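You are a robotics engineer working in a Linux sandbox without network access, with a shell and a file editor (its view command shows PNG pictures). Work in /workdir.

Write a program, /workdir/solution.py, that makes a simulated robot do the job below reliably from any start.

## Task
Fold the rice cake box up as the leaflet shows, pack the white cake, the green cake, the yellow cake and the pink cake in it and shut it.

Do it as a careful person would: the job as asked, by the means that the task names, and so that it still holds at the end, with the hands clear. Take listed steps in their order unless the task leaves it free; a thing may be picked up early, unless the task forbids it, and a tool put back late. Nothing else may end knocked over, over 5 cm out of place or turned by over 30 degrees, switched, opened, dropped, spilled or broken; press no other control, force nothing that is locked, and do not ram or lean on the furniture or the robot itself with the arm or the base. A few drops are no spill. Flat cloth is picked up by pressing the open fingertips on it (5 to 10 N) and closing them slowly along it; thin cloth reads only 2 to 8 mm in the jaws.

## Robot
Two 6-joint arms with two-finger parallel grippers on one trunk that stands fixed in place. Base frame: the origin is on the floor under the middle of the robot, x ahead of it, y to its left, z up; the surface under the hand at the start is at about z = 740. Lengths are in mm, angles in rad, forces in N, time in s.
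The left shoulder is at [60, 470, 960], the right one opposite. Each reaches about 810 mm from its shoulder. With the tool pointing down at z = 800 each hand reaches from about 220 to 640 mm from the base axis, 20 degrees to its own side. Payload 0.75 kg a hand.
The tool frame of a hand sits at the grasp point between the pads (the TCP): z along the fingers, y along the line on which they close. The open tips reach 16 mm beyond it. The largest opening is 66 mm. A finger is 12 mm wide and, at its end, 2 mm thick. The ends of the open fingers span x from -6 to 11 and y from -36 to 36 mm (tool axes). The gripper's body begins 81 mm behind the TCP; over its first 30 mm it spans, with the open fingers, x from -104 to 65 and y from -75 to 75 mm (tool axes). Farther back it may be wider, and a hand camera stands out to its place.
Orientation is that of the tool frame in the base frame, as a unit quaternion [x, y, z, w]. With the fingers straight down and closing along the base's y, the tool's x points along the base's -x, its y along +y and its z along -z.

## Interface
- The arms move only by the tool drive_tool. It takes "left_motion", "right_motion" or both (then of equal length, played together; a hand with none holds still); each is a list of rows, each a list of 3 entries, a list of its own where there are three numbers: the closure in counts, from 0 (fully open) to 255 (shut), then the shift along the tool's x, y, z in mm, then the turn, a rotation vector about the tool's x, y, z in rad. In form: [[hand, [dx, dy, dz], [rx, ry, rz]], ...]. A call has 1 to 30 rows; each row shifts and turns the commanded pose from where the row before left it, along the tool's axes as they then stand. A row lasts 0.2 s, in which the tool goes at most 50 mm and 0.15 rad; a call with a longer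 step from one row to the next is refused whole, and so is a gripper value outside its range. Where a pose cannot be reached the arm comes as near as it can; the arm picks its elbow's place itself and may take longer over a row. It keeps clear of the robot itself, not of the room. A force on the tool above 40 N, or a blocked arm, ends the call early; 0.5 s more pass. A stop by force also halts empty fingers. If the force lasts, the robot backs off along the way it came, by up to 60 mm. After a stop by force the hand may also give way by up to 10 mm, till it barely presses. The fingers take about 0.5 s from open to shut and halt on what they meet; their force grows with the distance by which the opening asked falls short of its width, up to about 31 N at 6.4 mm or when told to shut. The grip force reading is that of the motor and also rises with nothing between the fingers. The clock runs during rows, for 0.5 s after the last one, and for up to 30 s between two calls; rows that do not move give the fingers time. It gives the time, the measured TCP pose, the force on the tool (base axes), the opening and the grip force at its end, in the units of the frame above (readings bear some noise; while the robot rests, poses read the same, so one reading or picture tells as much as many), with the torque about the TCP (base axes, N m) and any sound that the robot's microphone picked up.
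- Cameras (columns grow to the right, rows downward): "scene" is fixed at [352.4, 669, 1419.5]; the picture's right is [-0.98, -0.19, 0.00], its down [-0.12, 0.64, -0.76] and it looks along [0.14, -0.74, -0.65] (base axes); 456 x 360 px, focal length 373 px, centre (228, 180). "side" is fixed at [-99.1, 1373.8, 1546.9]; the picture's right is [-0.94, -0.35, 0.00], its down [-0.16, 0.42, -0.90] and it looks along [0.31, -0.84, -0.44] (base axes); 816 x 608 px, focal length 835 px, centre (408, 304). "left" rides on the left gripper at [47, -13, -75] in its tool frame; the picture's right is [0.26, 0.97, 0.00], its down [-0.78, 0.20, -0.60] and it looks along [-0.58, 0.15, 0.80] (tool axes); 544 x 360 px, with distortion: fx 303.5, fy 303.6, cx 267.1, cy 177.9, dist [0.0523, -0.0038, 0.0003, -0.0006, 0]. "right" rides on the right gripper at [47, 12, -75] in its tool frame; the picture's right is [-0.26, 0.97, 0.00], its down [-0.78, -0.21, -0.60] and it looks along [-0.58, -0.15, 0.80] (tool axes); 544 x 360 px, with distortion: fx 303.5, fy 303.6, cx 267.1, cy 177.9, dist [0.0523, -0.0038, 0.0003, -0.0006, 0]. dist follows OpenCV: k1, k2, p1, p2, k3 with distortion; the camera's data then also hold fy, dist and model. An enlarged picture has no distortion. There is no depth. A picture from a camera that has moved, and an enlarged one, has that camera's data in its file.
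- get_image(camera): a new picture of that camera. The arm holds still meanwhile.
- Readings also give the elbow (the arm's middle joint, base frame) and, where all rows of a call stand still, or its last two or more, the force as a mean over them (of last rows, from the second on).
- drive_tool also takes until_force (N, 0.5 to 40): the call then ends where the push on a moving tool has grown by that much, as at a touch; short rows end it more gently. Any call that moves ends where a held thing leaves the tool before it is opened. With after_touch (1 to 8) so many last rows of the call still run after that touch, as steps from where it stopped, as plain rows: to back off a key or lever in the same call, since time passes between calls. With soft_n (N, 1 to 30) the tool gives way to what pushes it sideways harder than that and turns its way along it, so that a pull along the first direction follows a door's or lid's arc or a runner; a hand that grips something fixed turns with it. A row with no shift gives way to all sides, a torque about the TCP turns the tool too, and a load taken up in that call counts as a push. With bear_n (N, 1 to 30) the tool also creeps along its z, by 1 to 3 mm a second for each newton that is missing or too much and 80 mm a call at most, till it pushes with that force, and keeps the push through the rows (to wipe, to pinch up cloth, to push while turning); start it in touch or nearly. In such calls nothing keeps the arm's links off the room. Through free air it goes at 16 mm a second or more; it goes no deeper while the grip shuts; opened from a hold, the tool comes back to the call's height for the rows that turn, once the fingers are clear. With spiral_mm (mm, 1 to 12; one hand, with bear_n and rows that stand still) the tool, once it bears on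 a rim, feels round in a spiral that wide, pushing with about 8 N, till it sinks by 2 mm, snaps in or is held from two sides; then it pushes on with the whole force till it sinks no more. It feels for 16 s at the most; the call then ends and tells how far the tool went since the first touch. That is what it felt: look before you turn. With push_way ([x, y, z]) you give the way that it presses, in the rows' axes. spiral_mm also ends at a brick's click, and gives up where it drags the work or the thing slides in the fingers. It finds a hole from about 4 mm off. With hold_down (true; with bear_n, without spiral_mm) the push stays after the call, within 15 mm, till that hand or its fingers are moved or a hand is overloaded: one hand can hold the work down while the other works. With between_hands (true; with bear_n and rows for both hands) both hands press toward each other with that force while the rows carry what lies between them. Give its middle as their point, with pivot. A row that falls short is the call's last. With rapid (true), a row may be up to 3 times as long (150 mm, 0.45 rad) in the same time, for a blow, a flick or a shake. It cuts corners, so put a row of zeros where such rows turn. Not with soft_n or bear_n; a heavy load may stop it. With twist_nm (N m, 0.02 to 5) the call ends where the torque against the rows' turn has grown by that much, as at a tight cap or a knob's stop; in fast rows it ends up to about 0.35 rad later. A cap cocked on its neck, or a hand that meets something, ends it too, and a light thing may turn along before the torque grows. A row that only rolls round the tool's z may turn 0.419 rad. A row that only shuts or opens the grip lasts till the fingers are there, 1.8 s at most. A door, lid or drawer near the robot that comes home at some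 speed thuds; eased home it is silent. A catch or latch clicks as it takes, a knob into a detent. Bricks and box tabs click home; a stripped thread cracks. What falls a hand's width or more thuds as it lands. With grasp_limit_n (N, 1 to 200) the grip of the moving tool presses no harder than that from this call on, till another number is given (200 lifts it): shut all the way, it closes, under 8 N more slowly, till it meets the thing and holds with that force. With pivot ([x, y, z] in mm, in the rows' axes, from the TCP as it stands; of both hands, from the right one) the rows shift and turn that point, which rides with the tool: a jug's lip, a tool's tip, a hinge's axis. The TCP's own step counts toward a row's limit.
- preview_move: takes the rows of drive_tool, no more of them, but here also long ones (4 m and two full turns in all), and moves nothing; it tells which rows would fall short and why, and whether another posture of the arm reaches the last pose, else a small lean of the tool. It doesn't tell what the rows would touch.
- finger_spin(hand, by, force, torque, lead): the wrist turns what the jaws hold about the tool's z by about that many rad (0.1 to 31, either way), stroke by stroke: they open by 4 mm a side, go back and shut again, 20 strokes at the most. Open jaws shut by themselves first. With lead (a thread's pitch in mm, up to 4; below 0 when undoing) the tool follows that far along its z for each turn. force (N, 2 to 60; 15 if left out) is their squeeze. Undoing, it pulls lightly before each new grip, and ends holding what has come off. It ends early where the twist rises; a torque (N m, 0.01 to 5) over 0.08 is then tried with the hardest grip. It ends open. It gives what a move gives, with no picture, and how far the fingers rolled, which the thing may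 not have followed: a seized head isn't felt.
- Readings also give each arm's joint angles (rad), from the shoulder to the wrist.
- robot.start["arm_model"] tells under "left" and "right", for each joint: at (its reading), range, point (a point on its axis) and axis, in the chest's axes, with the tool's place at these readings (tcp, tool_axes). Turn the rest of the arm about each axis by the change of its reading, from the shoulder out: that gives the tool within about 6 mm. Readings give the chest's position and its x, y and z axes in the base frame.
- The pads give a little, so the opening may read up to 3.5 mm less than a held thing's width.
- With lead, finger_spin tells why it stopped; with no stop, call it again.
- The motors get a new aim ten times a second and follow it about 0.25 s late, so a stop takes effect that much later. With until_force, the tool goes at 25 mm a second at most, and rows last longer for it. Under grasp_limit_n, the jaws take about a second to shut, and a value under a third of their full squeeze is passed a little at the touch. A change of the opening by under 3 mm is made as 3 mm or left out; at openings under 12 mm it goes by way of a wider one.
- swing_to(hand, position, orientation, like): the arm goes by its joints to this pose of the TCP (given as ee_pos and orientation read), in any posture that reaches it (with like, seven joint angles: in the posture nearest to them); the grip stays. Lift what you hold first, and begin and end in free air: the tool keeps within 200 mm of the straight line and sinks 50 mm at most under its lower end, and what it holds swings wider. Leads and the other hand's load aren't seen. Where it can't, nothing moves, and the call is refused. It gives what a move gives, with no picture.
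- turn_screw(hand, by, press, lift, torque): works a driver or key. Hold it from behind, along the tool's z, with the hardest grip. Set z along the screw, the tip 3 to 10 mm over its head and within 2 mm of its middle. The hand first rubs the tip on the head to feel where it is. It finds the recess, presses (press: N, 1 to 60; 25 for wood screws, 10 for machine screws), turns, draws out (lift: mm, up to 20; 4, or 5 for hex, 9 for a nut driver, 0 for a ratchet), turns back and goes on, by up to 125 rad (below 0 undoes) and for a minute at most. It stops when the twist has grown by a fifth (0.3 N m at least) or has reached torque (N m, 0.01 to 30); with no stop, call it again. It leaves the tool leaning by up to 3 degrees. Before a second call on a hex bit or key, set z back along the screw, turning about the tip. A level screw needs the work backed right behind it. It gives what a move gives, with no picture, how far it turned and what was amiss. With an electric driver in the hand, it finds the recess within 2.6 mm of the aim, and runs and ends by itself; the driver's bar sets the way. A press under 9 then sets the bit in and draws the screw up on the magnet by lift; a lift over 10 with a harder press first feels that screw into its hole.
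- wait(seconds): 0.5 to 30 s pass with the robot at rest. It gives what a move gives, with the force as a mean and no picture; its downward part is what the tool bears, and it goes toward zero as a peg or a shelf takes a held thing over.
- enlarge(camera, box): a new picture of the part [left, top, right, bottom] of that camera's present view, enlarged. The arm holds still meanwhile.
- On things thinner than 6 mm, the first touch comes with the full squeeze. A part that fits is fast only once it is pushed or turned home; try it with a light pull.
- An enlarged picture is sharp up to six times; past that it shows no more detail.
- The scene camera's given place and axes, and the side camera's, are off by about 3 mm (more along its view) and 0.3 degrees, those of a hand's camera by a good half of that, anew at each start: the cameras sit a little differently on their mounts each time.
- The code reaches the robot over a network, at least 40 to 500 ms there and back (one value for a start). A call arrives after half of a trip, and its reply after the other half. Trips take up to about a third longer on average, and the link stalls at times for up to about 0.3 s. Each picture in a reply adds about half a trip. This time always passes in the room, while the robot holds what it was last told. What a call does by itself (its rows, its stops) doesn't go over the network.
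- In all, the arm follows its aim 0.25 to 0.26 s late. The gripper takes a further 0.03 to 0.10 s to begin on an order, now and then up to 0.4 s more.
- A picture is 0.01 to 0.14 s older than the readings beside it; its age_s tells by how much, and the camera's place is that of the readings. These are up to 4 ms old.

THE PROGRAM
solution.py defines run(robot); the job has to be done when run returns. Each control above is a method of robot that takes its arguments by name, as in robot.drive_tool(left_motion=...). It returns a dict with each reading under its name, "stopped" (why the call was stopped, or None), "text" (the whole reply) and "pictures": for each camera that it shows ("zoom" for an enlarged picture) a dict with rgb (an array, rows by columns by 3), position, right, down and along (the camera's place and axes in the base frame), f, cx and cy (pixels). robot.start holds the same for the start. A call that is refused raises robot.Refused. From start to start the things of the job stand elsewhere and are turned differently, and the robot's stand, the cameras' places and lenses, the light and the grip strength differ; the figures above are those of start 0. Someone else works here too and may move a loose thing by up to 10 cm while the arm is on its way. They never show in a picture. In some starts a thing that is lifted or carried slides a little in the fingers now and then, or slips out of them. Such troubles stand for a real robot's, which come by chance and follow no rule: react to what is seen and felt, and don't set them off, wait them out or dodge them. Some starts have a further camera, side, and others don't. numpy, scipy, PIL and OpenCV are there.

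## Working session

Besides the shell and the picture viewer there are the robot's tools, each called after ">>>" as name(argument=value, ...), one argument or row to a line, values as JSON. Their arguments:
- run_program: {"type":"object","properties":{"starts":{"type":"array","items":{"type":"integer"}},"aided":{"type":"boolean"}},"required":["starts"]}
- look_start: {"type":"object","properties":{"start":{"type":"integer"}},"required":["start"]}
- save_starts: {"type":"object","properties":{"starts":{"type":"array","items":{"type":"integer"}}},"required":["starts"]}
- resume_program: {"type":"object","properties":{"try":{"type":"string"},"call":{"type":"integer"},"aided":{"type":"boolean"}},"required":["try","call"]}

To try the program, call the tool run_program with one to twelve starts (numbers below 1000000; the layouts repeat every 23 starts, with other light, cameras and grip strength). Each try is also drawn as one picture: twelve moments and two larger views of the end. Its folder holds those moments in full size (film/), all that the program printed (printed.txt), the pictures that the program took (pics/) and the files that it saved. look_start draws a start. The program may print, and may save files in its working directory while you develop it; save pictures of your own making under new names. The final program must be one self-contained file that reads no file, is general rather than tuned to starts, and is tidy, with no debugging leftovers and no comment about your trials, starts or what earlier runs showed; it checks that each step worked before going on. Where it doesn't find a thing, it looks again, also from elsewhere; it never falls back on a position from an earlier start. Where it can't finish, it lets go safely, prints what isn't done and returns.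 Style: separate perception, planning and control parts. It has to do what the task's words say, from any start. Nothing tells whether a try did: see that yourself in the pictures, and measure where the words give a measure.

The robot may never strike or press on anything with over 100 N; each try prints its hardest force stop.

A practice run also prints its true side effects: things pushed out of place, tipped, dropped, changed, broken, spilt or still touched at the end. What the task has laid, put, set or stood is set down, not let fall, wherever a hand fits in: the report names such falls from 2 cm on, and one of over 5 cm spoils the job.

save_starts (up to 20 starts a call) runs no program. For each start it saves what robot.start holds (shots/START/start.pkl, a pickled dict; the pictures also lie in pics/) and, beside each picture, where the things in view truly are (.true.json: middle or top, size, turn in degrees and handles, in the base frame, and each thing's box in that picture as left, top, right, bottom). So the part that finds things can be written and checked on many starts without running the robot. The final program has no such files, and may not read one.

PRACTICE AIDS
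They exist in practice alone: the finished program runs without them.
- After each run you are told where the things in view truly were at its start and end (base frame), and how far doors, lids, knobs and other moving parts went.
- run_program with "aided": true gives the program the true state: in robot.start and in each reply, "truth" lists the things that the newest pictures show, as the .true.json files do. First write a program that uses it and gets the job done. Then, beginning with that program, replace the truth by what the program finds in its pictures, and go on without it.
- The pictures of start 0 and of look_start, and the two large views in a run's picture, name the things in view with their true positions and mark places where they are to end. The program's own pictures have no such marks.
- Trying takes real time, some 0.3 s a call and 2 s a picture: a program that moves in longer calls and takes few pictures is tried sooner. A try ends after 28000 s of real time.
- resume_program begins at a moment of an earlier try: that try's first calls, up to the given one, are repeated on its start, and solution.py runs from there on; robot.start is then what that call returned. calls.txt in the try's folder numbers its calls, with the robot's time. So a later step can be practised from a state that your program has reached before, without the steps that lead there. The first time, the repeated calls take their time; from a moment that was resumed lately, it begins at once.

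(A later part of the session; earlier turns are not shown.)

```bash
cd /workdir; cat src/p3_planning.py | sed -n 330,640p
```

```text
    slot = np.delete(SLOTS, [nearest_slot(place) for place in taken], axis=0)[0]
    for place in taken:
        apart, wanted = slot - place, SLOTS[0] - SLOTS[3]
        axis = int(np.argmax(np.abs(apart) / wanted))
        slot[axis] += np.sign(apart[axis]) * max(0, wanted[axis] - 2 - abs(apart[axis]))
    return np.clip(slot, (-33, -45), (45, 45))


def cake_grip(centre, yaw, pitch):
    """Open jaws round a cake whose underside has this middle, leaning forward by pitch."""
    ahead = vec(cosd(yaw), sind(yaw), 0)
    return Aim(centre + GRIP_HEIGHT * UP, axes(ahead * sind(pitch) - UP * cosd(pitch), np.cross(UP, ahead)))


class Pick(Way):
    """A hand takes a cake by two opposite faces; the aims are in the cake's frame."""

    flips = bends = (1,)
    PITCHES = 6, 13, 20, 27, 34, 41

    def __init__(self, hand, yaw, pitch):
        self.hand, self.pitch, self.grip = hand, pitch, cake_grip(np.zeros(3), yaw, pitch)
        self.keys = {hand: [backed(self.grip, 70), self.grip, shifted(self.grip, 50 * UP)]}


class Place(Way):
    """The hand that has picked a cake sets it into its slot, leaning no more than the front wall allows."""

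    flips = bends = (1,)

    @classmethod
    def ways(cls, slot, picks, angles):
        """The ways that lean about as much as one of these picks, so that the cake comes down nearly level."""
        ways = []
        for hand, pitch in itertools.product(HANDS, (13, 20, 27, 33)):
            alike = [pick for pick in picks if pick.hand == hand and abs(pick.pitch - pitch) <= 14]
            if alike:
                ways.append(cls(slot, pitch, min(alike, key=lambda pick: abs(pick.pitch - pitch))))
        return ways

    def __init__(self, slot, pitch, pick):
        self.slot, self.pitch, self.pick = slot, pitch, pick
        self.effort = abs(pitch - 20) / 4 + abs(pitch - pick.pitch) / 2
        self.keys = {pick.hand: [self.aim(66), self.aim(0)]}

    def aim(self, height):
        return cake_grip(vec(*self.slot, CARD + height), 0, self.pitch)._replace(gap=0.0)


class Closing(Way):
    """The left hand folds the lid forward from behind, while the right stops the box.

    Then the right comes down astride the flap's crease: its back finger lowers the lid, and the
    flap folds in against its front finger.
    """

    flips, headings = (1,), (45, 75)
    PITCH, ASIDE = 50.0, 28.0

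    @classmethod
    def ways(cls, angles):
        return [cls(angles["back"], angles["lid"])]

    def __init__(self, back, lid):
        stages = np.linspace((back, lid), (75, 0), 5) if back + lid < 75 else [(back, lid)]
        start = self.corner(back, lid) if back + lid < 75 else self.lid_point(back, lid, 120)
        self.behind = [self.pusher(start + shift) for shift in (vec(40, 90), vec(28, 0))]
        self.raising = [self.pusher(self.corner(*stage)) for stage in stages[1:]]
        self.raising += [self.on_lid(68, 22, 120), self.on_lid(70, 22, 44)]
        self.folding = [self.on_lid(*stage) for stage in ((82, 26, 44), (90, 32, 45), (91, 45, 48))]
        self.away = [shifted(self.backing(0), shift) for shift in (vec(20, 0, 15), vec(100, 0, 90))]
        self.stopping = [FrontWork.jaws(point, 44, 0, 1, self.ASIDE, 0) for point in ((-135, 95), (-98, 36), (-85, 30))]
        self.tucking = [self.astride(*stage) for stage in ((62, 24), (68, 27), (74, 31), (78, 31))]
        self.freeing = [self.astride(78, 21, 48), self.astride(79, 12, 56, -32), self.astride(81, 9, OPEN, -42)]
        self.pressing = [self.astride(lid, 9, OPEN, -48) for lid in (68, 81, 92)]
        self.keys = {"left": [*self.behind, *self.raising[-3:], self.backing(0), self.away[-1]],
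                     "right": [*self.stopping[::2], self.astride(50, 24), *self.tucking[::3], *self.pressing[::2]]}

    @staticmethod
    def lid_point(back, lid, radius, off=CARD / 2):
        """The point of the lid's outer face at this distance from its crease, in the u-z plane."""
        turned = 180 - back - lid
        return vec(81.5, CARD / 2) + 49.2 * ray(180 - back) + radius * ray(turned) + off * ray(turned + 90)

    def corner(self, back, lid=0.0):
        """Where the upper finger's tip is while the finger's back bears the lid's far crease."""
        return self.lid_point(back, lid, 152.8) - 28 * ray(180 - self.PITCH - 24)

    def pusher(self, point, pitch=PITCH):
        """The open left hand with the tip of its upper finger at this point of the u-z plane."""
        across = vec(-sind(pitch), 0, cosd(pitch))
        along = vec(-cosd(pitch), 0, -sind(pitch)) * cosd(25) - V * sind(25)
        return Aim(vec(point[0], 0, point[1]) - OPEN / 2 * across, axes(along, -across))

    def on_lid(self, back, lid, radius):
        return self.pusher(self.lid_point(back, lid, radius))

    def backing(self, push):
        """The left hand with one fingertip on the half shut lid and the other behind the back wall."""
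        return self.pusher((30, 80), 55)._replace(load=np.r_[-push * U, 0, 0, 0])

    def astride(self, lid, lean, gap=40.0, u=-30.0):
        """The right hand with the tip of its back finger on the lid."""
        return FrontWork.jaws(self.lid_point(90, lid, (81.5 - u) / sind(lid)), lean, gap, 1, self.ASIDE, 0)

    def at_flap(self, angles):
        """The right hand's way from the front wall up to the flap, till its front finger touches that."""
        turned = 180 - angles["back"] - angles["lid"] - angles["flap"]
        touch = self.lid_point(angles["back"], angles["lid"], 152.8, 0) + 28 * ray(turned) + 2 * ray(turned + 90)
        stages = (((-150, 70), 40), (touch + (-70, 20), 24), (touch + (-5, 16), 24), (touch, 24))
        return [FrontWork.jaws(point, lean, 40, -1, self.ASIDE, 0) for point, lean in stages]


# ======================================================================================
# Planning: postures, room to work in, and free moves
# ======================================================================================

Posture = namedtuple("Posture", "flip bend")
Plan = namedtuple("Plan", "margin index way postures")
TYPICAL = {**dict.fromkeys(HINGES, 0.0), "left side": 80, "right side": 80, "left wing": 60, "right wing": 60,
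           "flap": 25, "back": 8}
FINGERTIP_BALLS = np.array([(0, y, 12, 4) for y in (-34, 0, 34)], float)
CAKE_BALLS = np.array([(x, y, 14, 16) for x in (-12, 12) for y in (-12, 12)], float)


def viewpoint(mount, eye, target):
    """The aim at which a hand's camera is at eye and looks at target."""
    along = unit(target - eye)
    right = unit(np.cross(along, UP))
    return aim_of(frame(np.column_stack([right, np.cross(along, right), along]), eye) @ inverse(mount))


def ball_centres(tcp, R, balls):
    return tcp[..., None, :] + balls[:, :3] @ np.swapaxes(R, -1, -2)


class Planner:
    """Judges aims by their margin: the least of the reach, joint travel and clearance to spare."""

    ENOUGH, COMFORT, AMPLE = 6.0, 10.0, 22.0
    GRID, HEADINGS = vec(14, 14, 6), (-30, 85)

    def __init__(self, tracker, room):
        self.tracker, self.room = tracker, room

    def reach(self, hand, aims, frames, posture):
        """The margin of these aims in each of the frames, and the joint angles in degrees."""
        arm, R = self.tracker.arms[hand], frames[:, None, :3, :3]
        tools = np.array([tool_of(aim, posture.flip) for aim in aims])
        tcp, R = (R @ tools[:, :3, 3:])[..., 0] + frames[:, None, :3, 3], R @ tools[:, :3, :3]
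        q, spare, forearm = arm.solve(tcp, R, posture.bend)
        q = np.degrees(np.unwrap(wrap(q - self.tracker.state[Tracker.OFFSET[hand]]), axis=1))
        low, high = np.degrees(arm.limits.T)
        travel = (np.minimum(q - low, high - q) - vec(4, 2, 4, 6, 5, 6)) * vec(2, 3, 2, 2, 2, 2)
        margin = np.minimum.reduce([travel.min(axis=2), 2 * (spare - 3), 2 * (np.abs(q[..., 4]) - 11)]).min(axis=1)
        near = margin > -10
        balls = ball_centres(tcp[near], R[near], HAND_BALLS)
        clear = self.room.clearance(balls) - HAND_BALLS[:, 3]
        clear[..., 4:] = np.minimum(clear[..., 4:], balls[..., 4:, 2] - TABLE - HAND_BALLS[4:, 3])
        clear = np.minimum(clear, np.linalg.norm(balls[..., :2] - arm.shoulder[:2], axis=-1) - 135)
        clear = np.minimum(clear.min(axis=2), self.room.clearance(forearm[near]) - 40).min(axis=1, initial=self.AMPLE)
        margin[near] = np.minimum(margin[near], clear)
        return margin, q

    def suits(self, way, frames):
        """The margin to the way's own bounds, to the card striking something and to the wrists crossing."""
        heading = np.degrees(np.arctan2(frames[:, 1, 0], frames[:, 0, 0]))
        spare = [2 * (heading - way.headings[0]), 2 * (way.headings[1] - heading)]
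        spare += [self.room.clearance(frames[:, :3, :3] @ point + frames[:, :3, 3]) - 12 for point in way.sweep]
        for hand, aims in way.keys.items():
            work = frames[:, :2, :3] @ aims[1].tip + frames[:, :2, 3]
            spare.append((np.linalg.norm(work - self.tracker.arms[hand].shoulder[:2], axis=1) - way.nearest) / 2)
        if len(way.keys) == 2:
            left, right = ([backed(aim, 216).tip for aim in way.keys[hand]] @ frames[:, 1, :3].T for hand in HANDS)
            spare.append(left.min(axis=0) - right.max(axis=0) - 37)
        return np.min(spare, axis=0) + self.ENOUGH

    def leeway(self, frames):
        """The margin of the box itself, as it is now folded, to the things round it."""
        outline = edge_points(panel_frames(np.eye(4), self.tracker.angles))[::4]
        points = outline @ np.swapaxes(frames[:, :3, :3], 1, 2) + frames[:, None, :3, 3]
        return self.room.clearance(points).min(axis=1) - 8

    def margins(self, ways, frames):
        """The margin of the best way in each of the frames."""
        def best(way, hand, part):
            return np.max([self.reach(hand, way.keys[hand], part, Posture(flip, bend))[0]
                           for flip in way.flips for bend in way.bends], axis=0)

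        return np.concatenate([
            np.max([np.min([best(way, hand, part) for hand in way.keys] + [self.suits(way, part)], axis=0)
                    for way in ways], axis=0)
            for part in np.array_split(frames, len(frames) // 2000 + 1)])

    def choose(self, ways, T):
        """The best of the ways in this frame, with a posture for each of its hands."""
        plans = []
        for index, way in enumerate(ways):
            margin, strain, postures = self.suits(way, T[None])[0], way.effort, {}
            for hand, aims in way.keys.items():
                options = []
                for posture in itertools.starmap(Posture, itertools.product(way.flips, way.bends)):
                    spare, q = self.reach(hand, aims, T[None], posture)
                    cost = np.abs(q[0]).mean(axis=0) @ vec(0, 0, 0, 0.02, 0, 0.01) + 4 * (posture.bend < 0)
                    options.append((spare[0] - cost, spare[0], cost, posture))
                _, spare, cost, postures[hand] = max(options)
                margin, strain = min(margin, spare), strain + cost
            plans.append((margin - strain, Plan(margin, index, way, postures)))
        return max(plans, key=lambda plan: plan[0])[1]

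    def free_places(self, fineness):
        """A grid of places round the present one, the steps that it takes to slide the box to each, and its leeway."""
        here = place_of(self.tracker.box)
        places = here + self.GRID / fineness * (np.moveaxis(np.indices((47, 47, 51)), 0, -1) - (23, 23, 25))
        shoulders = np.array([arm.shoulder[:2] for arm in self.tracker.arms.values()])
        stretch = np.linalg.norm(places[..., None, :2] - shoulders, axis=-1).min(axis=-1)
        balance = places[..., 0] + np.minimum(0, 80 * cosd(places[..., 2]))
        start = 23, 23, 25
        free = (stretch <= max(560, stretch[start])) & (balance >= min(250, balance[start]))
        low, high = self.HEADINGS if Slide.walls(self.tracker.angles) else (here[2], here[2])
        free &= (places[..., 2] >= min(low, here[2])) & (places[..., 2] <= max(high, here[2]))
        leeway = np.zeros(free.shape)
        for k in range(free.shape[2]):
            leeway[:, :, k][free[:, :, k]] = self.leeway(on_table(*places[:, :, k][free[:, :, k]].T))
        free &= leeway >= min(4, leeway[start] - 1)
        grip = np.zeros(free.shape)
        grip[free] = self.margins(Slide.ways(np.eye(4)[None], self.tracker.angles), on_table(*places[free].T))
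        free &= grip >= min(4, grip[start] - 1)
        steps, front = np.full(free.shape, np.inf), np.zeros(free.shape, bool)
        front[start] = True
        for count in itertools.count():
            steps[front] = count
            front = ndimage.maximum_filter(front, 3) & free & np.isinf(steps)
            if not front.any():
                return places, steps, leeway

    def route(self, agenda, fineness):
        """Places to slide the box through, to where the first task and as many as may be of the next can be done."""
        places, steps, leeway = self.free_places(fineness)
        cells = np.argwhere(np.isfinite(steps))
        frames, leeway = on_table(*places[tuple(cells.T)].T), leeway[tuple(cells.T)]
        score, open_to = -0.6 / fineness * steps[tuple(cells.T)], np.arange(len(cells))
        for count, ways in enumerate(agenda):
            margin = np.minimum(self.margins(ways, frames[open_to]), leeway[open_to])
            good = margin >= (self.COMFORT if count else min(self.COMFORT, margin.max() - 2))
            open_to = open_to[good]
            score[open_to] += (8 + np.minimum(margin[good], 18)) * 0.85 ** count if count else 1000 + 2 * margin[good]
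            if not good.any():
                break
        goal, start = cells[score.argmax()], np.argwhere(steps == 0)[0]
        path, length = [goal], int(steps[tuple(goal)])
        for count in range(length - 1, -1, -1):
            options = np.argwhere(steps == count)
            options = options[np.abs(options - path[-1]).max(axis=1) <= 1]
            path.append(options[np.linalg.norm(options - start - (goal - start) * count / length, axis=1).argmin()])
        route = places[tuple(np.array(path[::-1]).T)]
        route[1:-1] = (route[:-2] + route[1:-1] + route[2:]) / 3
        return route

    def passage(self, hand, start, goal, laden):
        """Tool frames from one set of joint readings to another, raised over whatever lies between."""
        count = int(np.abs(goal - start).max() / 0.08) + 2
        tools = np.array([self.tracker.tool(hand, q) for q in np.linspace(start, goal, count)])
        balls = np.vstack([HAND_BALLS, CAKE_BALLS if laden else FINGERTIP_BALLS])
        lifts = np.arange(0, 200, 6.0)
        points = ball_centres(tools[:, :3, 3], tools[:, :3, :3], balls) + lifts[:, None, None, None] * UP
        box = cKDTree(face_points(self.tracker.frames)).query(points, distance_upper_bound=60)[0]
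        clear = (np.minimum.reduce([box, self.room.clearance(points), points[..., 2] - TABLE]) - balls[:, 3]).min(axis=2)
        blocked = clear < np.minimum(12, clear.max(axis=0) - 1)
        raised = tools.copy()
        raised[:, 2, 3] += ndimage.maximum_filter1d(((lifts + 6)[:, None] * blocked).max(axis=0), 3)
        return [*raised, tools[-1]]

    def view(self, hand, mount, target, azimuth, elevation, distance):
        """The aim that shows the target to the hand's camera from there, its margin and its joint angles."""
        ahead = turn(UP, azimuth) @ unit((target - self.tracker.arms[hand].shoulder) * vec(1, 1, 0))
        aim = viewpoint(mount, target + distance * (sind(elevation) * UP - cosd(elevation) * ahead), target)
        margin, q = self.reach(hand, [aim], np.eye(4)[None], Posture(1, 1))
        return aim, margin[0], np.radians(q[0, 0])

    def view_from_above(self, hand, mount, target, azimuth):
        """The aim for a steep view of the target, from as near to this side as the arm allows."""
        options = []
        for aside, elevation in itertools.product(range(-30, 31, 15), range(35, 86, 10)):
            aim, margin, _ = self.view(hand, mount, target, azimuth + aside, elevation, 290 / sind(elevation))
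            options.append((min(margin, 18) - abs(aside) / 6 - abs(elevation - 65) / 5, aim))
        return max(options, key=lambda option: option[0])[1]

    def tour(self, hand, mount, start, count):
        """High views of the blank from postures that differ as much as may be."""
        side, views = 1 if hand == "left" else -1, []
        for u, *where in itertools.product((-80, 50, 180), range(-60, 61, 30), (42, 60, 78), (290, 370)):
            aim, margin, q = self.view(hand, mount, apply(self.tracker.box, u * U), *where)
            x, y, z = aim.tip
            if margin > 14 and z > TABLE + 150 and 260 < x < 480 and side * (y - 90) > -90 and y < 430:
                views.append((q, aim))
        postures, chosen = [start], []
        while views and len(chosen) < count:
            novelty = [min(np.linalg.norm((q - seen) * vec(2, 2, 2, 1, 1, 0.6)) for seen in postures) for q, _ in views]
            q, aim = views.pop(int(np.argmax(novelty)))
            postures.append(q)
            chosen.append(aim)
        return chosen
```

```bash
cd /workdir; cat src/p4_control.py; cat dev/harness.py
```

```text
# ======================================================================================
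# Control
# ======================================================================================

STIFFNESS = vec(43, 265, 227, 10, 37, 10) * 1000
FRICTION = vec(5, 11, 10, 4, 3, 6) / 1000
FULL_SQUEEZE, FIRM, SHOULDER = 200, 11.0, 1
Servo = namedtuple("Servo", "q lead command gap load")


class Stopped(Exception):
    """A move that ended early."""


class OutOfReach(Stopped):
    """A move that the arm could not follow all the way."""


class Link:
    """The robot's controls and its latest readings."""

    def __init__(self, robot):
        self.robot, self.reading, self.clicks = robot, robot.start, 0

    def call(self, name, **arguments):
        reply = getattr(self.robot, name)(**arguments)
        if "left_ee_pos" in reply:
            self.reading = reply
        self.clicks += sum(line.count("click") for line in reply["text"].splitlines() if line.startswith("heard"))
        return reply

    def joints(self, hand):
        return np.array(self.reading[hand + "_joint angles"])[JOINTS]

    def pose(self, hand):
        return frame(Rotation.from_quat(self.reading[hand + "_orientation"]).as_matrix(), self.reading[hand + "_ee_pos"])


def capped(v, length):
    return v * min(1, length / (np.linalg.norm(v) + 1e-9))


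def between(a, b, share):
    R = a.R @ rotation(rotvec_of(a.R.T @ b.R) * share)
    return Aim(a.tip + (b.tip - a.tip) * share, R, a.gap + (b.gap - a.gap) * share, a.load + (b.load - a.load) * share)


class Hand:
    """One arm. Its aims are given in the frame of its work and hold for where the tool truly is.

    The joints are soft, so the command leads the aim by the joints' friction, their sag, and as
    much as they yield under the load that the aim asks for. In a firm press the shoulder's friction
    is not led, as that would make the press swing.
    """

    def __init__(self, name, link, tracker):
        self.name, self.link, self.tracker, self.arm = name, link, tracker, tracker.arms[name]
        self.frame, self.flip, self.sag = np.eye(4), 1, np.zeros(6)
        self.servo = self.at_rest(OPEN)

    def at_rest(self, gap):
        """The servo after a stop, when the measured pose has become the commanded one."""
        return Servo(self.link.joints(self.name), np.zeros(6), self.link.pose(self.name), gap, np.zeros(6))

    @property
    def gap(self):
        return self.link.reading[self.name + "_finger_gap"]

    @property
    def squeeze(self):
        return self.link.reading[self.name + "_grip_force"]

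    @property
    def force(self):
        return np.array(self.link.reading[self.name + "_wrist_force"])

    @property
    def tool(self):
        return self.tracker.tool(self.name, self.link.joints(self.name))

    def in_work(self, tool, gap, load=np.zeros(6)):
        return carried(Aim(apply(tool, TIP), flipped(tool[:3, :3], self.flip), gap, load), inverse(self.frame))

    @property
    def aim(self):
        return self.in_work(self.tracker.tool(self.name, self.servo.q), self.servo.gap, self.servo.load)

    def readings(self, aim, bend=None):
        tool = self.frame @ tool_of(aim, self.flip)
        return self.tracker.readings(self.name, tool, bend or (1 if self.servo.q[4] >= 0 else -1))

    def rows_for(self, a, b, step, spin, ramp):
        """How many rows it takes from one aim to the next."""
        joints = np.abs(self.readings(b) - self.readings(a)).max()
        return int(np.ceil(max(np.linalg.norm(b.tip - a.tip) / step, np.linalg.norm(rotvec_of(a.R.T @ b.R)) / spin,
                               np.linalg.norm((b.load - a.load)[:3]) / ramp, min(8, joints / 0.22), 1) - 1e-3))

    def row(self, servo, aim, steady):
        """The row that takes the servo on to this aim, and the servo after it."""
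        q, load = self.readings(aim), carried(aim, self.frame).load
        lead = servo.lead if steady else np.clip(servo.lead + 3 * (q - servo.q), -FRICTION, FRICTION)
        if -load[2] > FIRM:
            lead = lead * (np.arange(6) != SHOULDER)
        tool, points, directions = self.arm.chain(q + self.tracker.state[Tracker.OFFSET[self.name]])
        torque = np.cross(directions, apply(tool, TIP) - points) @ load[:3] + directions @ load[3:]
        move = inverse(servo.command) @ self.arm.forward(q + lead - self.sag + torque / STIFFNESS)
        shift, spin = capped(move[:3, 3], 49.5), capped(rotvec_of(move[:3, :3]), 0.149)
        closure = int(round(np.clip(255 * (1 - aim.gap / OPEN), 0, 255)))
        return ([closure, shift.tolist(), spin.tolist()],
                Servo(q, lead, servo.command @ frame(rotation(spin), shift), aim.gap, load))

    def go(self, *aims, **options):
        drive({self: aims}, **options)

    def ask(self, gap):
        """Makes the next move ask for this opening from its first row on."""
        self.servo = self.servo._replace(gap=gap)

    def grip(self, gap, rows=3, **options):
        self.ask(gap)
        self.go(self.aim, hold=rows - 1, **options)

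    def pinch(self, way_in):
        """Comes down round a standing panel and takes it."""
        self.go(way_in[-2], learn=0.8)
        self.go(way_in[-1], step=15, learn=0.6)
        self.grip(0.0, grasp_limit_n=FULL_SQUEEZE)

    def release(self, gap=40.0, distance=60.0):
        """Stops pressing, lets go, and draws the fingers back along themselves."""
        self.servo = self.servo._replace(load=np.zeros(6))
        self.grip(max(gap, self.servo.gap), 2)
        self.go(backed(self.aim, distance), learn=0.6, grasp_limit_n=FULL_SQUEEZE)

    def lay_down(self, aim):
        """Lowers what the hand holds to this aim, lets go of it, and draws the fingers back along themselves."""
        self.go(aim, step=5, laden=True)
        self.grip(self.gap + 7)
        self.go(backed(self.aim, 20), backed(self.aim, 85), step=15, learn=0.6)

    def drag(self, path):
        """Bears on the card under the fingertips and takes it along the path."""
        pulls = 3.5 * unit(np.diff([aim.tip for aim in path], axis=0))
        self.go(*path[:1] * 7, *[aim._replace(load=np.r_[pull, 0, 0, 0]) for aim, pull in zip(path[1:], pulls)],
                step=21, ramp=8, hold=1, bear_n=8)
        self.servo = self.at_rest(self.servo.gap)

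    def swing(self, q):
        tool = self.arm.forward(q)
        self.link.call("swing_to", hand=self.name, position=tool[:3, 3].tolist(), like=np.insert(q, 2, 0).tolist(),
                       orientation=Rotation.from_matrix(tool[:3, :3]).as_quat().tolist())
        self.servo = self.at_rest(self.servo.gap)


def subdivide(paths, step, spin, ramp):
    """The paths in rows of equal count, no row going or turning or pressing on by more than is given."""
    rows, last = {hand: [] for hand in paths}, {hand: hand.aim for hand in paths}
    for aims in zip(*paths.values()):
        aims = dict(zip(paths, aims))
        count = max(hand.rows_for(last[hand], aim, step, spin, ramp) for hand, aim in aims.items())
        for hand, aim in aims.items():
            rows[hand] += [between(last[hand], aim, (i + 1) / count) for i in range(count)]
        last = aims
    return rows


def drive(paths, step=30.0, spin=0.12, ramp=2.5, hold=0, learn=0.0, steady=False, laden=False, **options):
    """Takes one hand or both through their aims; raises Stopped where they are kept from it.

    learn is the share of the joints' final error that counts as sag from then on. The card leaving
    the fingers ends the move only if it is laden.
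    """
    pending = {hand: aims + aims[-1:] * hold for hand, aims in subdivide(paths, step, spin, ramp).items()}
    link = next(iter(paths)).link
    while all(pending.values()):
        motions = {}
        for hand, aims in pending.items():
            rows = motions[hand.name + "_motion"] = []
            for aim in aims[:30]:
                row, hand.servo = hand.row(hand.servo, aim, steady)
                rows.append(row)
        reply = link.call("drive_tool", **motions, **options)
        done, stop = len(rows), reply["stopped"] or ("out of reach" if "out of reach" in reply["text"] else None)
        if stop:
            for hand in paths:
                hand.servo = hand.at_rest(hand.servo.gap if "held thing left" in stop else min(hand.gap, hand.servo.gap))
            row = re.search(r"row (\d+)", stop)
            if laden or "held thing left" not in stop or not row:
                raise Stopped(stop) if reply["stopped"] else OutOfReach(stop)
            done = max(int(row.group(1)) - 1, 1)
        pending = {hand: aims[done:] for hand, aims in pending.items()}
    for hand in paths:
        hand.sag = np.clip(hand.sag + learn * (link.joints(hand.name) - hand.servo.q), -0.08, 0.08)


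class Stroke:
    """Plays a Straddle. The squeeze is kept up by asking for a narrower opening at every push."""

    NARROWER = 3.3

    def __init__(self, hand, way, ease):
        self.hand, self.way, self.lean, self.ask = hand, way, way.level, OPEN
        self.wanted = self.press = max(16.0, (28.0 if way.angle < 45 else 23.0) - ease)

    def seat(self):
        hand, way = self.hand, self.way
        if way.hooked:
            span = way.span
            hand.go(shifted(way.hook(way.HOOK, OPEN, way.lift + 10), way.wide), learn=0.8)
            hand.go(shifted(way.hook(way.HOOK, OPEN, 5), way.wide), step=12, learn=0.8)
            hand.go(shifted(way.hook(way.HOOK, OPEN), way.wide / 2), way.hook(way.HOOK, span + 6), step=4, hold=1)
            hand.ask(span)
            hand.go(*[way.hook(lean, span + more)._replace(gap=span) for lean, more in ((10, 4), (7, 1), (3, 0))],
                    step=4, grasp_limit_n=7)
        else:
            span = OPEN
            hand.go(way.over(way.lift + way.edge + 10), learn=0.8)
            hand.go(way.over(max(way.edge - 12, 8)), shifted(way.aim(way.level, span, span), 8 * UP), step=15, learn=0.8)
        hand.go(way.aim(way.level, span, span), way.aim(way.level, span, span, self.press), step=4, ramp=5)

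    def push(self, lean, span, ask, squeeze, share=1.0, wait=1, **options):
        self.lean, self.ask = lean, ask
        self.hand.ask(ask)
        aim = self.way.aim(lean, span, ask, self.press, share)
        self.hand.go(*[self.hand.aim] * wait, aim, spin=0.149, ramp=12, grasp_limit_n=squeeze, **options)

    def follow(self, lean, span, squeeze):
        """A push on a panel that gives way freely: arm and fingers move in step."""
        self.lean, self.ask, start = lean, span, self.hand.aim
        aim = self.way.aim(lean, span, span, self.press)
        self.hand.go(*[between(start, aim, share) for share in (1 / 3, 2 / 3, 1)], ramp=12, grasp_limit_n=squeeze)

    def regulate(self, most):
        change = np.clip(min(most, self.wanted) - self.hand.force[2], -6, 2)
        self.press = np.clip(self.press + change, FIRM + 1, self.wanted + 2)

    def pry(self):
        """Lifts the edge of a panel that lies on the table; gives the fold reached."""
        hand, span = self.hand, self.way.span
        self.ask = span - 5
        for count, lean in enumerate((-4, -3, -2.2, -1.5)):
            self.push(lean, span + 1, self.ask - self.NARROWER, 7, wait=0, hold=2 if count else 4, steady=True)
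            if hand.gap < span + 1.5:
                break
        for count, lean in enumerate((12, 22, 30, 38)):
            self.regulate(np.interp(lean, (15, 36), (27, 22)))
            gap = hand.gap
            self.push(lean, gap - 0.7, self.ask - self.NARROWER, 7, wait=2 if count else 0)
            if hand.squeeze < 1.5 and hand.gap < gap - 3.5:
                return lean + 4.0
        return 50.0

    def fold(self, target):
        """Folds a raised panel over towards the standing finger; gives the fold reached."""
        hand, way = self.hand, self.way
        most = next((lean for lean in range(26, 38) if way.limit(lean) >= target + 6), 38)
        goal = way.gap_at(min(target, way.limit(most)), most)
        self.push(way.level, way.span - (3 if way.angle > 40 else 0), way.span - 7, 7, wait=0, hold=3)
        first, stalls = hand.gap, 0
        for _ in range(14):
            gap = hand.gap
            slack, ask = gap - self.ask < 2.5, max(goal - 1.5, min(self.ask - self.NARROWER, gap - 10))
            self.regulate(20)
            lean, squeeze = min(most, self.lean + 9), 7 if gap > first - 16 else 13
            if slack:
                self.follow(lean, ask, squeeze)
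            else:
                self.push(lean, gap - 2, ask, squeeze)
            stalls = stalls + 1 if self.lean >= most and gap - hand.gap < 1.5 else 0
            if self.lean >= most and (hand.gap < goal + 0.5 or stalls >= 2):
                break
        if way.depth > 36 and 115 < way.fold_at(hand.gap, self.lean) < target - 6:
            self.bear_down(target)
        return way.fold_at(hand.gap, self.lean)

    def bear_down(self, target):
        """Rolls the load from the standing finger over to the one that lies on the panel."""
        hand, way = self.hand, self.way
        for lean, share in zip(np.linspace(self.lean, 20, 4)[1:], (0.2, -0.5, -1.0)):
            self.push(lean, hand.gap - 1, max(way.gap_at(target, 20) - 2, hand.gap - 7), 13, share, hold=1)

    def leave(self):
        """Lets the panel spring back while the standing finger still holds the box, then comes away."""
        hand, way = self.hand, self.way
        hand.ask(hand.gap)
        hand.go(way.aim(self.lean, OPEN, OPEN, min(self.press, 18)), step=6, ramp=12, grasp_limit_n=FULL_SQUEEZE)
        path = [shifted(way.aim(lean, OPEN, OPEN), 6 * UP) for lean in np.linspace(self.lean, 0, 6)]
        hand.go(*path, way.over(way.lift + way.crease.width + 24), spin=0.149, ramp=20)
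"""wraps the program with logs, overlays and stage pickles"""
import os
for k in('OMP_NUM_THREADS','OPENBLAS_NUM_THREADS'): os.environ[k]='1'
import sys,pickle,glob,time,traceback,types
sys.path.insert(0,'/workdir/dev')
import numpy as np, cv2
cv2.setNumThreads(1)
import program as P
from program import *
LOG=None;S=types.SimpleNamespace(job=None,truth={},fresh=set())
def fmt(x):
    if isinstance(x,np.ndarray): return '['+' '.join(f'{v:.1f}' if abs(v)<30 else f'{v:.0f}' for v in x.ravel())+']'
    if isinstance(x,(float,np.floating)): return f'{x:.1f}'
    return str(x)
def log(*a):
    global LOG
    LOG=LOG or open('log.txt','a');print(getattr(S.job.link,'count',0) if S.job else 0,*map(fmt,a),file=LOG,flush=True)
SHORT={'front':'F','top':'T','inner':'I','back':'B','lid':'L','flap':'Fl','left side':'sL','right side':'sR','left front ear':'feL','right front ear':'feR','left back ear':'beL','right back ear':'beR','left wing':'wL','right wing':'wR'}
TRUTH={'front':'front wall','top':'wall top','inner':'inner wall','back':'back wall','flap':'lid flap','left wing':'left lid wing','right wing':'right lid wing'}
def true_angles(): return {n:S.truth['rice cake box '+TRUTH.get(n,n)]['now'] for n in HINGES if 'rice cake box '+TRUTH.get(n,n) in S.truth}
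def wrapm(cls,name):
    def deco(f):
        old=getattr(cls,name);setattr(cls,name,lambda *a,**k:f(old,*a,**k))
    return deco
@wrapm(Link,'call')
def _(old,s,name,**k):
    r=old(s,name,**k);s.count=getattr(s,'count',0)+1
    t=r.get('truth')
    if name in('drive_tool','swing_to'): S.fresh=set()
    elif t:
        for x in (t['things'] if isinstance(t,dict) else t): S.truth[x['name']]=x;S.fresh.add(x['name'])
    if r.get('stopped'): log('STOP',r['stopped'][:150],[np.round(r[h+'_wrist_force']).tolist() for h in HANDS])
    for line in r['text'].split('\n'):
        if 'heard' in line or 'short' in line or 'reach' in line: log('  >>',line[:200])
    if name=='swing_to': log('swing',k['hand'],np.degrees(k['like']).round(),np.degrees(s.joints(k['hand'])).round())
    return r
@wrapm(Picture,'__init__')
def _(old,s,name,data,q=None):
    old(s,name,data,q);s.rgb=data['rgb'];s.n=getattr(S.job.link,'count',0) if S.job else 0
def overlay(pic,frames,tag=''):
    im=np.ascontiguousarray(pic.rgb[...,::-1]).copy();e=silhouette(pic.eye,frames)
    for p,t in zip(pic.project(e.point),e.on_table):
        if pic.covers(p,0): cv2.circle(im,(int(p[0]*16),int(p[1]*16)),12,(0,0,255) if t else (255,0,0),-1,cv2.LINE_AA,4)
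    cv2.imwrite(f'v{pic.n:04d}_{pic.name}{tag}.jpg',im)
@wrapm(Tracker,'fit')
def _(old,s,*a,**k):
    f=old(s,*a,**k);S.fits.append(f'{f.agree:.0f}/{f.seen:.0f}');return f
S.fits=[]
def state_text(tr):
    ta=true_angles();a=tr.angles;b=S.truth.get('rice cake box');p=place_of(tr.box);s=fmt(p)
    if b and 'rice cake box' in S.fresh:
        d=p-vec(*b['centre'][:2],b['yaw']+90);d[2]=(d[2]+180)%360-180;s+=' err'+fmt(d.round())+(f" tilt{b['tilt']}" if b['tilt'] else '')
    for n in HINGES:
        t=ta.get(n) if 'rice cake box '+TRUTH.get(n,n) in S.fresh else None
        if abs(a[n])>1.5 or abs(t or 0)>1.5:
            old=S.shown.get(n)
            if old is None or abs(old-a[n])>2.5 or (t is not None and abs(t-a[n])>3):
                s+=f' {SHORT[n]}={a[n]:.0f}'+('' if t is None else f'({t:.0f})');S.shown[n]=a[n]
    return s
S.shown={}
@wrapm(Eyes,'track')
def _(old,s,pictures,guesses=({},)):
    S.fits=[];ok=old(s,pictures,guesses)
    for p in pictures: overlay(p,s.tracker.frames,'' if ok else '_X')
    log('look' if ok else 'LOST',''.join(p.name[:1] if p.name in HANDS else p.name[:2].upper() for p in pictures),','.join(S.fits),state_text(s.tracker));return ok
@wrapm(Eyes,'find_cake')
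def _(old,s,name,pictures,centre,reach,floor_at):
    c=old(s,name,pictures,centre,reach,floor_at);t=S.truth.get(name+' cake')
    log('cake',name,len(pictures),reach,'none' if c is None else f'{c.x:.0f} {c.y:.0f} y{c.yaw:.0f} f{c.floor-740:.0f} s{c.score:.2f}',
        '' if not t else f"true {t['centre']} {t['yaw']} t{t['tilt']}" if c is None else f"err {c.x-t['centre'][0]:.0f} {c.y-t['centre'][1]:.0f} {c.floor+15-t['centre'][2]:.0f} y{(c.yaw-t['yaw']+45)%90-45:.0f} t{t['tilt']}");return c
@wrapm(Planner,'route')
def _(old,s,*agenda):
    t=time.process_time();r=old(s,*agenda);log('route',r[0],'->',r[-1],len(r),f'{time.process_time()-t:.0f}s');return r
@wrapm(Workplace,'reach_for')
def _(old,s,plan,names):
    log('reach',type(plan.way).__name__,f'm={plan.margin:.0f}',' '.join(f'{h[0]}{p.flip:+d}{p.bend:+d}' for h,p in plan.postures.items()));ok=old(s,plan,names)
    if not ok: log('NOT AS PLANNED')
    return ok
def fingers(h):
    T=inverse(h.frame)@h.tool;return f'A/B {fmt(apply(T,[0,-h.flip*h.gap/2,16]))} {fmt(apply(T,[0,h.flip*h.gap/2,16]))} gap {h.gap} F {fmt(h.frame[:3,:3].T@h.force)} q {np.degrees(h.link.joints(h.name)).round().astype(int).tolist()}'
@wrapm(Stroke,'seat')
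def _(old,s):
    old(s);s.trace=[];log('seated',f'{s.way.angle:.0f} d={s.way.depth:.0f} lift={s.way.lift:.0f}'+' HOOK'*bool(s.way.hooked),fingers(s.hand))
@wrapm(Stroke,'push')
def _(old,s,*a,**k):
    old(s,*a,**k);s.trace.append(f'{s.lean:.0f}:{s.hand.gap:.0f}/{s.hand.squeeze:.0f}/{s.hand.force[2]:.0f}')
@wrapm(Stroke,'follow')
def _(old,s,*a,**k):
    old(s,*a,**k);s.trace.append(f'{s.lean:.0f}={s.hand.gap:.0f}/{s.hand.squeeze:.0f}/{s.hand.force[2]:.0f}')
for _n in('pry','fold'):
    @wrapm(Stroke,_n)
    def _(old,s,*a,_n=_n):
        r=old(s,*a);log(_n,f'{r:.0f}',' '.join(s.trace));return r
@wrapm(Hand,'grip')
def _(old,s,gap,*a,**k):
    old(s,gap,*a,**k)
    if gap==0: log('gripped',s.name[0],fingers(s),s.squeeze)
def room_picture(job):
    h=job.room.heights;im=cv2.applyColorMap(np.clip(h*1.2,0,255).astype('u1'),cv2.COLORMAP_JET);im[h==0]=0
    im=cv2.resize(im,None,fx=4,fy=4,interpolation=cv2.INTER_NEAREST)
    for p in edge_points(job.tracker.frames): cv2.circle(im,(int((p[1]+705)*.4),int((p[0]+5)*.4)),0,(255,255,255),-1)
    for c in job.cakes.values(): cv2.circle(im,(int((c.y+705)*.4),int((c.x+5)*.4)),10,(0,255,255),1)
    cv2.imwrite('room.png',im[::-1,::-1])
def save(job,number):
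    robot,reading,agenda=job.link.robot,job.link.reading,job.agenda;job.link.robot=None;job.agenda=[];job.link.reading={k:v for k,v in reading.items() if k!='pictures'}
    keep=job.room.cells,job.room.distance,job.eyes.fixed;job.room.cells=job.room.distance=None
    job.eyes.fixed={n:Picture.__new__(Picture) for n in keep[2]}
    for n,p in keep[2].items(): job.eyes.fixed[n].__dict__={k:v for k,v in p.__dict__.items() if k not in('rgb','colour')}
    pickle.dump((job,number),open(f"stage{number:02d}_c{getattr(job.link,'count',0)}_t{S.time:.1f}.pkl",'wb'))
    job.link.robot,job.link.reading,job.agenda=robot,reading,agenda;job.room.cells,job.room.distance,job.eyes.fixed=keep
def load(path,robot=None):
    job,number=pickle.load(open(path,'rb'));job.link.robot=robot;job.room.cells=Room().cells
    job.__dict__.setdefault("packed",{});job.tracker.__dict__.setdefault("fast",set());job.room.measure(job.loose_cakes());S.job=job;return job,number
def run(robot,until=99,stage=None,at=None):
    if stage:
        job,first=load(glob.glob('/workdir/runs/'+stage)[0],robot);first=at or first
    else: job,first=Job(robot),0
    S.job=job;steps=job.steps();t0=time.process_time()
    for number,(what,step,_) in list(enumerate(steps))[first:until]:
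        S.time=job.link.reading['time_s'];log('=====',number,what,f't={S.time:.0f} cpu={time.process_time()-t0:.0f}')
        if number: save(job,number)
        job.agenda=[task for _,_,task in steps[number:] if task]
        try: step()
        except (Failure,Stopped,robot.Refused) as trouble:
            log('GIVEN UP',trouble);job.free_hands();print('GIVEN UP at',number,trouble);return
        except Exception:
            log(traceback.format_exc());print('CRASH at',number,traceback.format_exc().splitlines()[-1]);return
        if number==0: room_picture(job)
    S.time=job.link.reading['time_s'];save(job,number+1);log('END',f't={S.time:.0f} cpu={time.process_time()-t0:.0f}');print('END')
@wrapm(Hand,'release')
def _(old,s,*a,**k):
    if getattr(S,'verbose',False): log('  release',s.name[0],fingers(s))
    return old(s,*a,**k)
```

```bash
cd /workdir; ls runs/088_start64 | head -30; wc runs/088_start64/log.txt; grep -n "STEP\|step" runs/088_start64/log.txt | head -50; cat dev/brief.py
```

```text
calls.txt
film
film.png
log.txt
pics
printed.txt
room.png
solution.py
stage01_c49_t139.1.pkl
stage02_c77_t183.4.pkl
stage03_c92_t207.0.pkl
stage04_c148_t281.6.pkl
stage05_c178_t320.4.pkl
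stage06_c193_t345.1.pkl
stage07_c270_t441.1.pkl
stage08_c295_t480.4.pkl
stage09_c319_t514.5.pkl
stage10_c343_t555.0.pkl
stage11_c367_t595.1.pkl
stage12_c415_t678.6.pkl
stage13_c469_t758.6.pkl
stage14_c494_t795.8.pkl
stage15_c560_t897.2.pkl
stage16_c623_t987.3.pkl
stage17_c675_t1068.1.pkl
stage18_c699_t1102.0.pkl
stage19_c771_t1231.5.pkl
stage20_c797_t1281.8.pkl
v0000_scene.jpg
v0000_side.jpg
  334  5109 26595 runs/088_start64/log.txt
import sys,re
"""short form of a log"""
for path in sys.argv[1:]:
    print('#',path); last=''
    for l in open(f'/workdir/runs/{path}/log.txt'):
        n,_,l=l.rstrip().partition(' ')
        if l.startswith('cake') and int(n)<70 or (l.startswith('look') and l.split()[1] in('lSC','rSC') and int(n)<60): continue
        if l.startswith('reach'): last=l[6:];continue
        if l.startswith('look') and last and 'Slide' not in last: continue
        if l.startswith('seated'): l=last+' '+re.sub(r'A/B.*F \[\S+ \S+ (\S+)\]',r'F\1',l[7:]);last=''
        elif l.startswith('gripped'): l=last+' '+re.sub(r'A/B.*(gap \S+).*q',r'\1',l);last=''
        elif l.startswith('look'):
            if last: l=last;last=''
            else: l=re.sub(r'look \S+ (\d+/\d+)\S*',r'  \1',l).replace('.0','')
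        elif l.startswith('STOP'): l=l[:95]
        print(n,l[:190])
```

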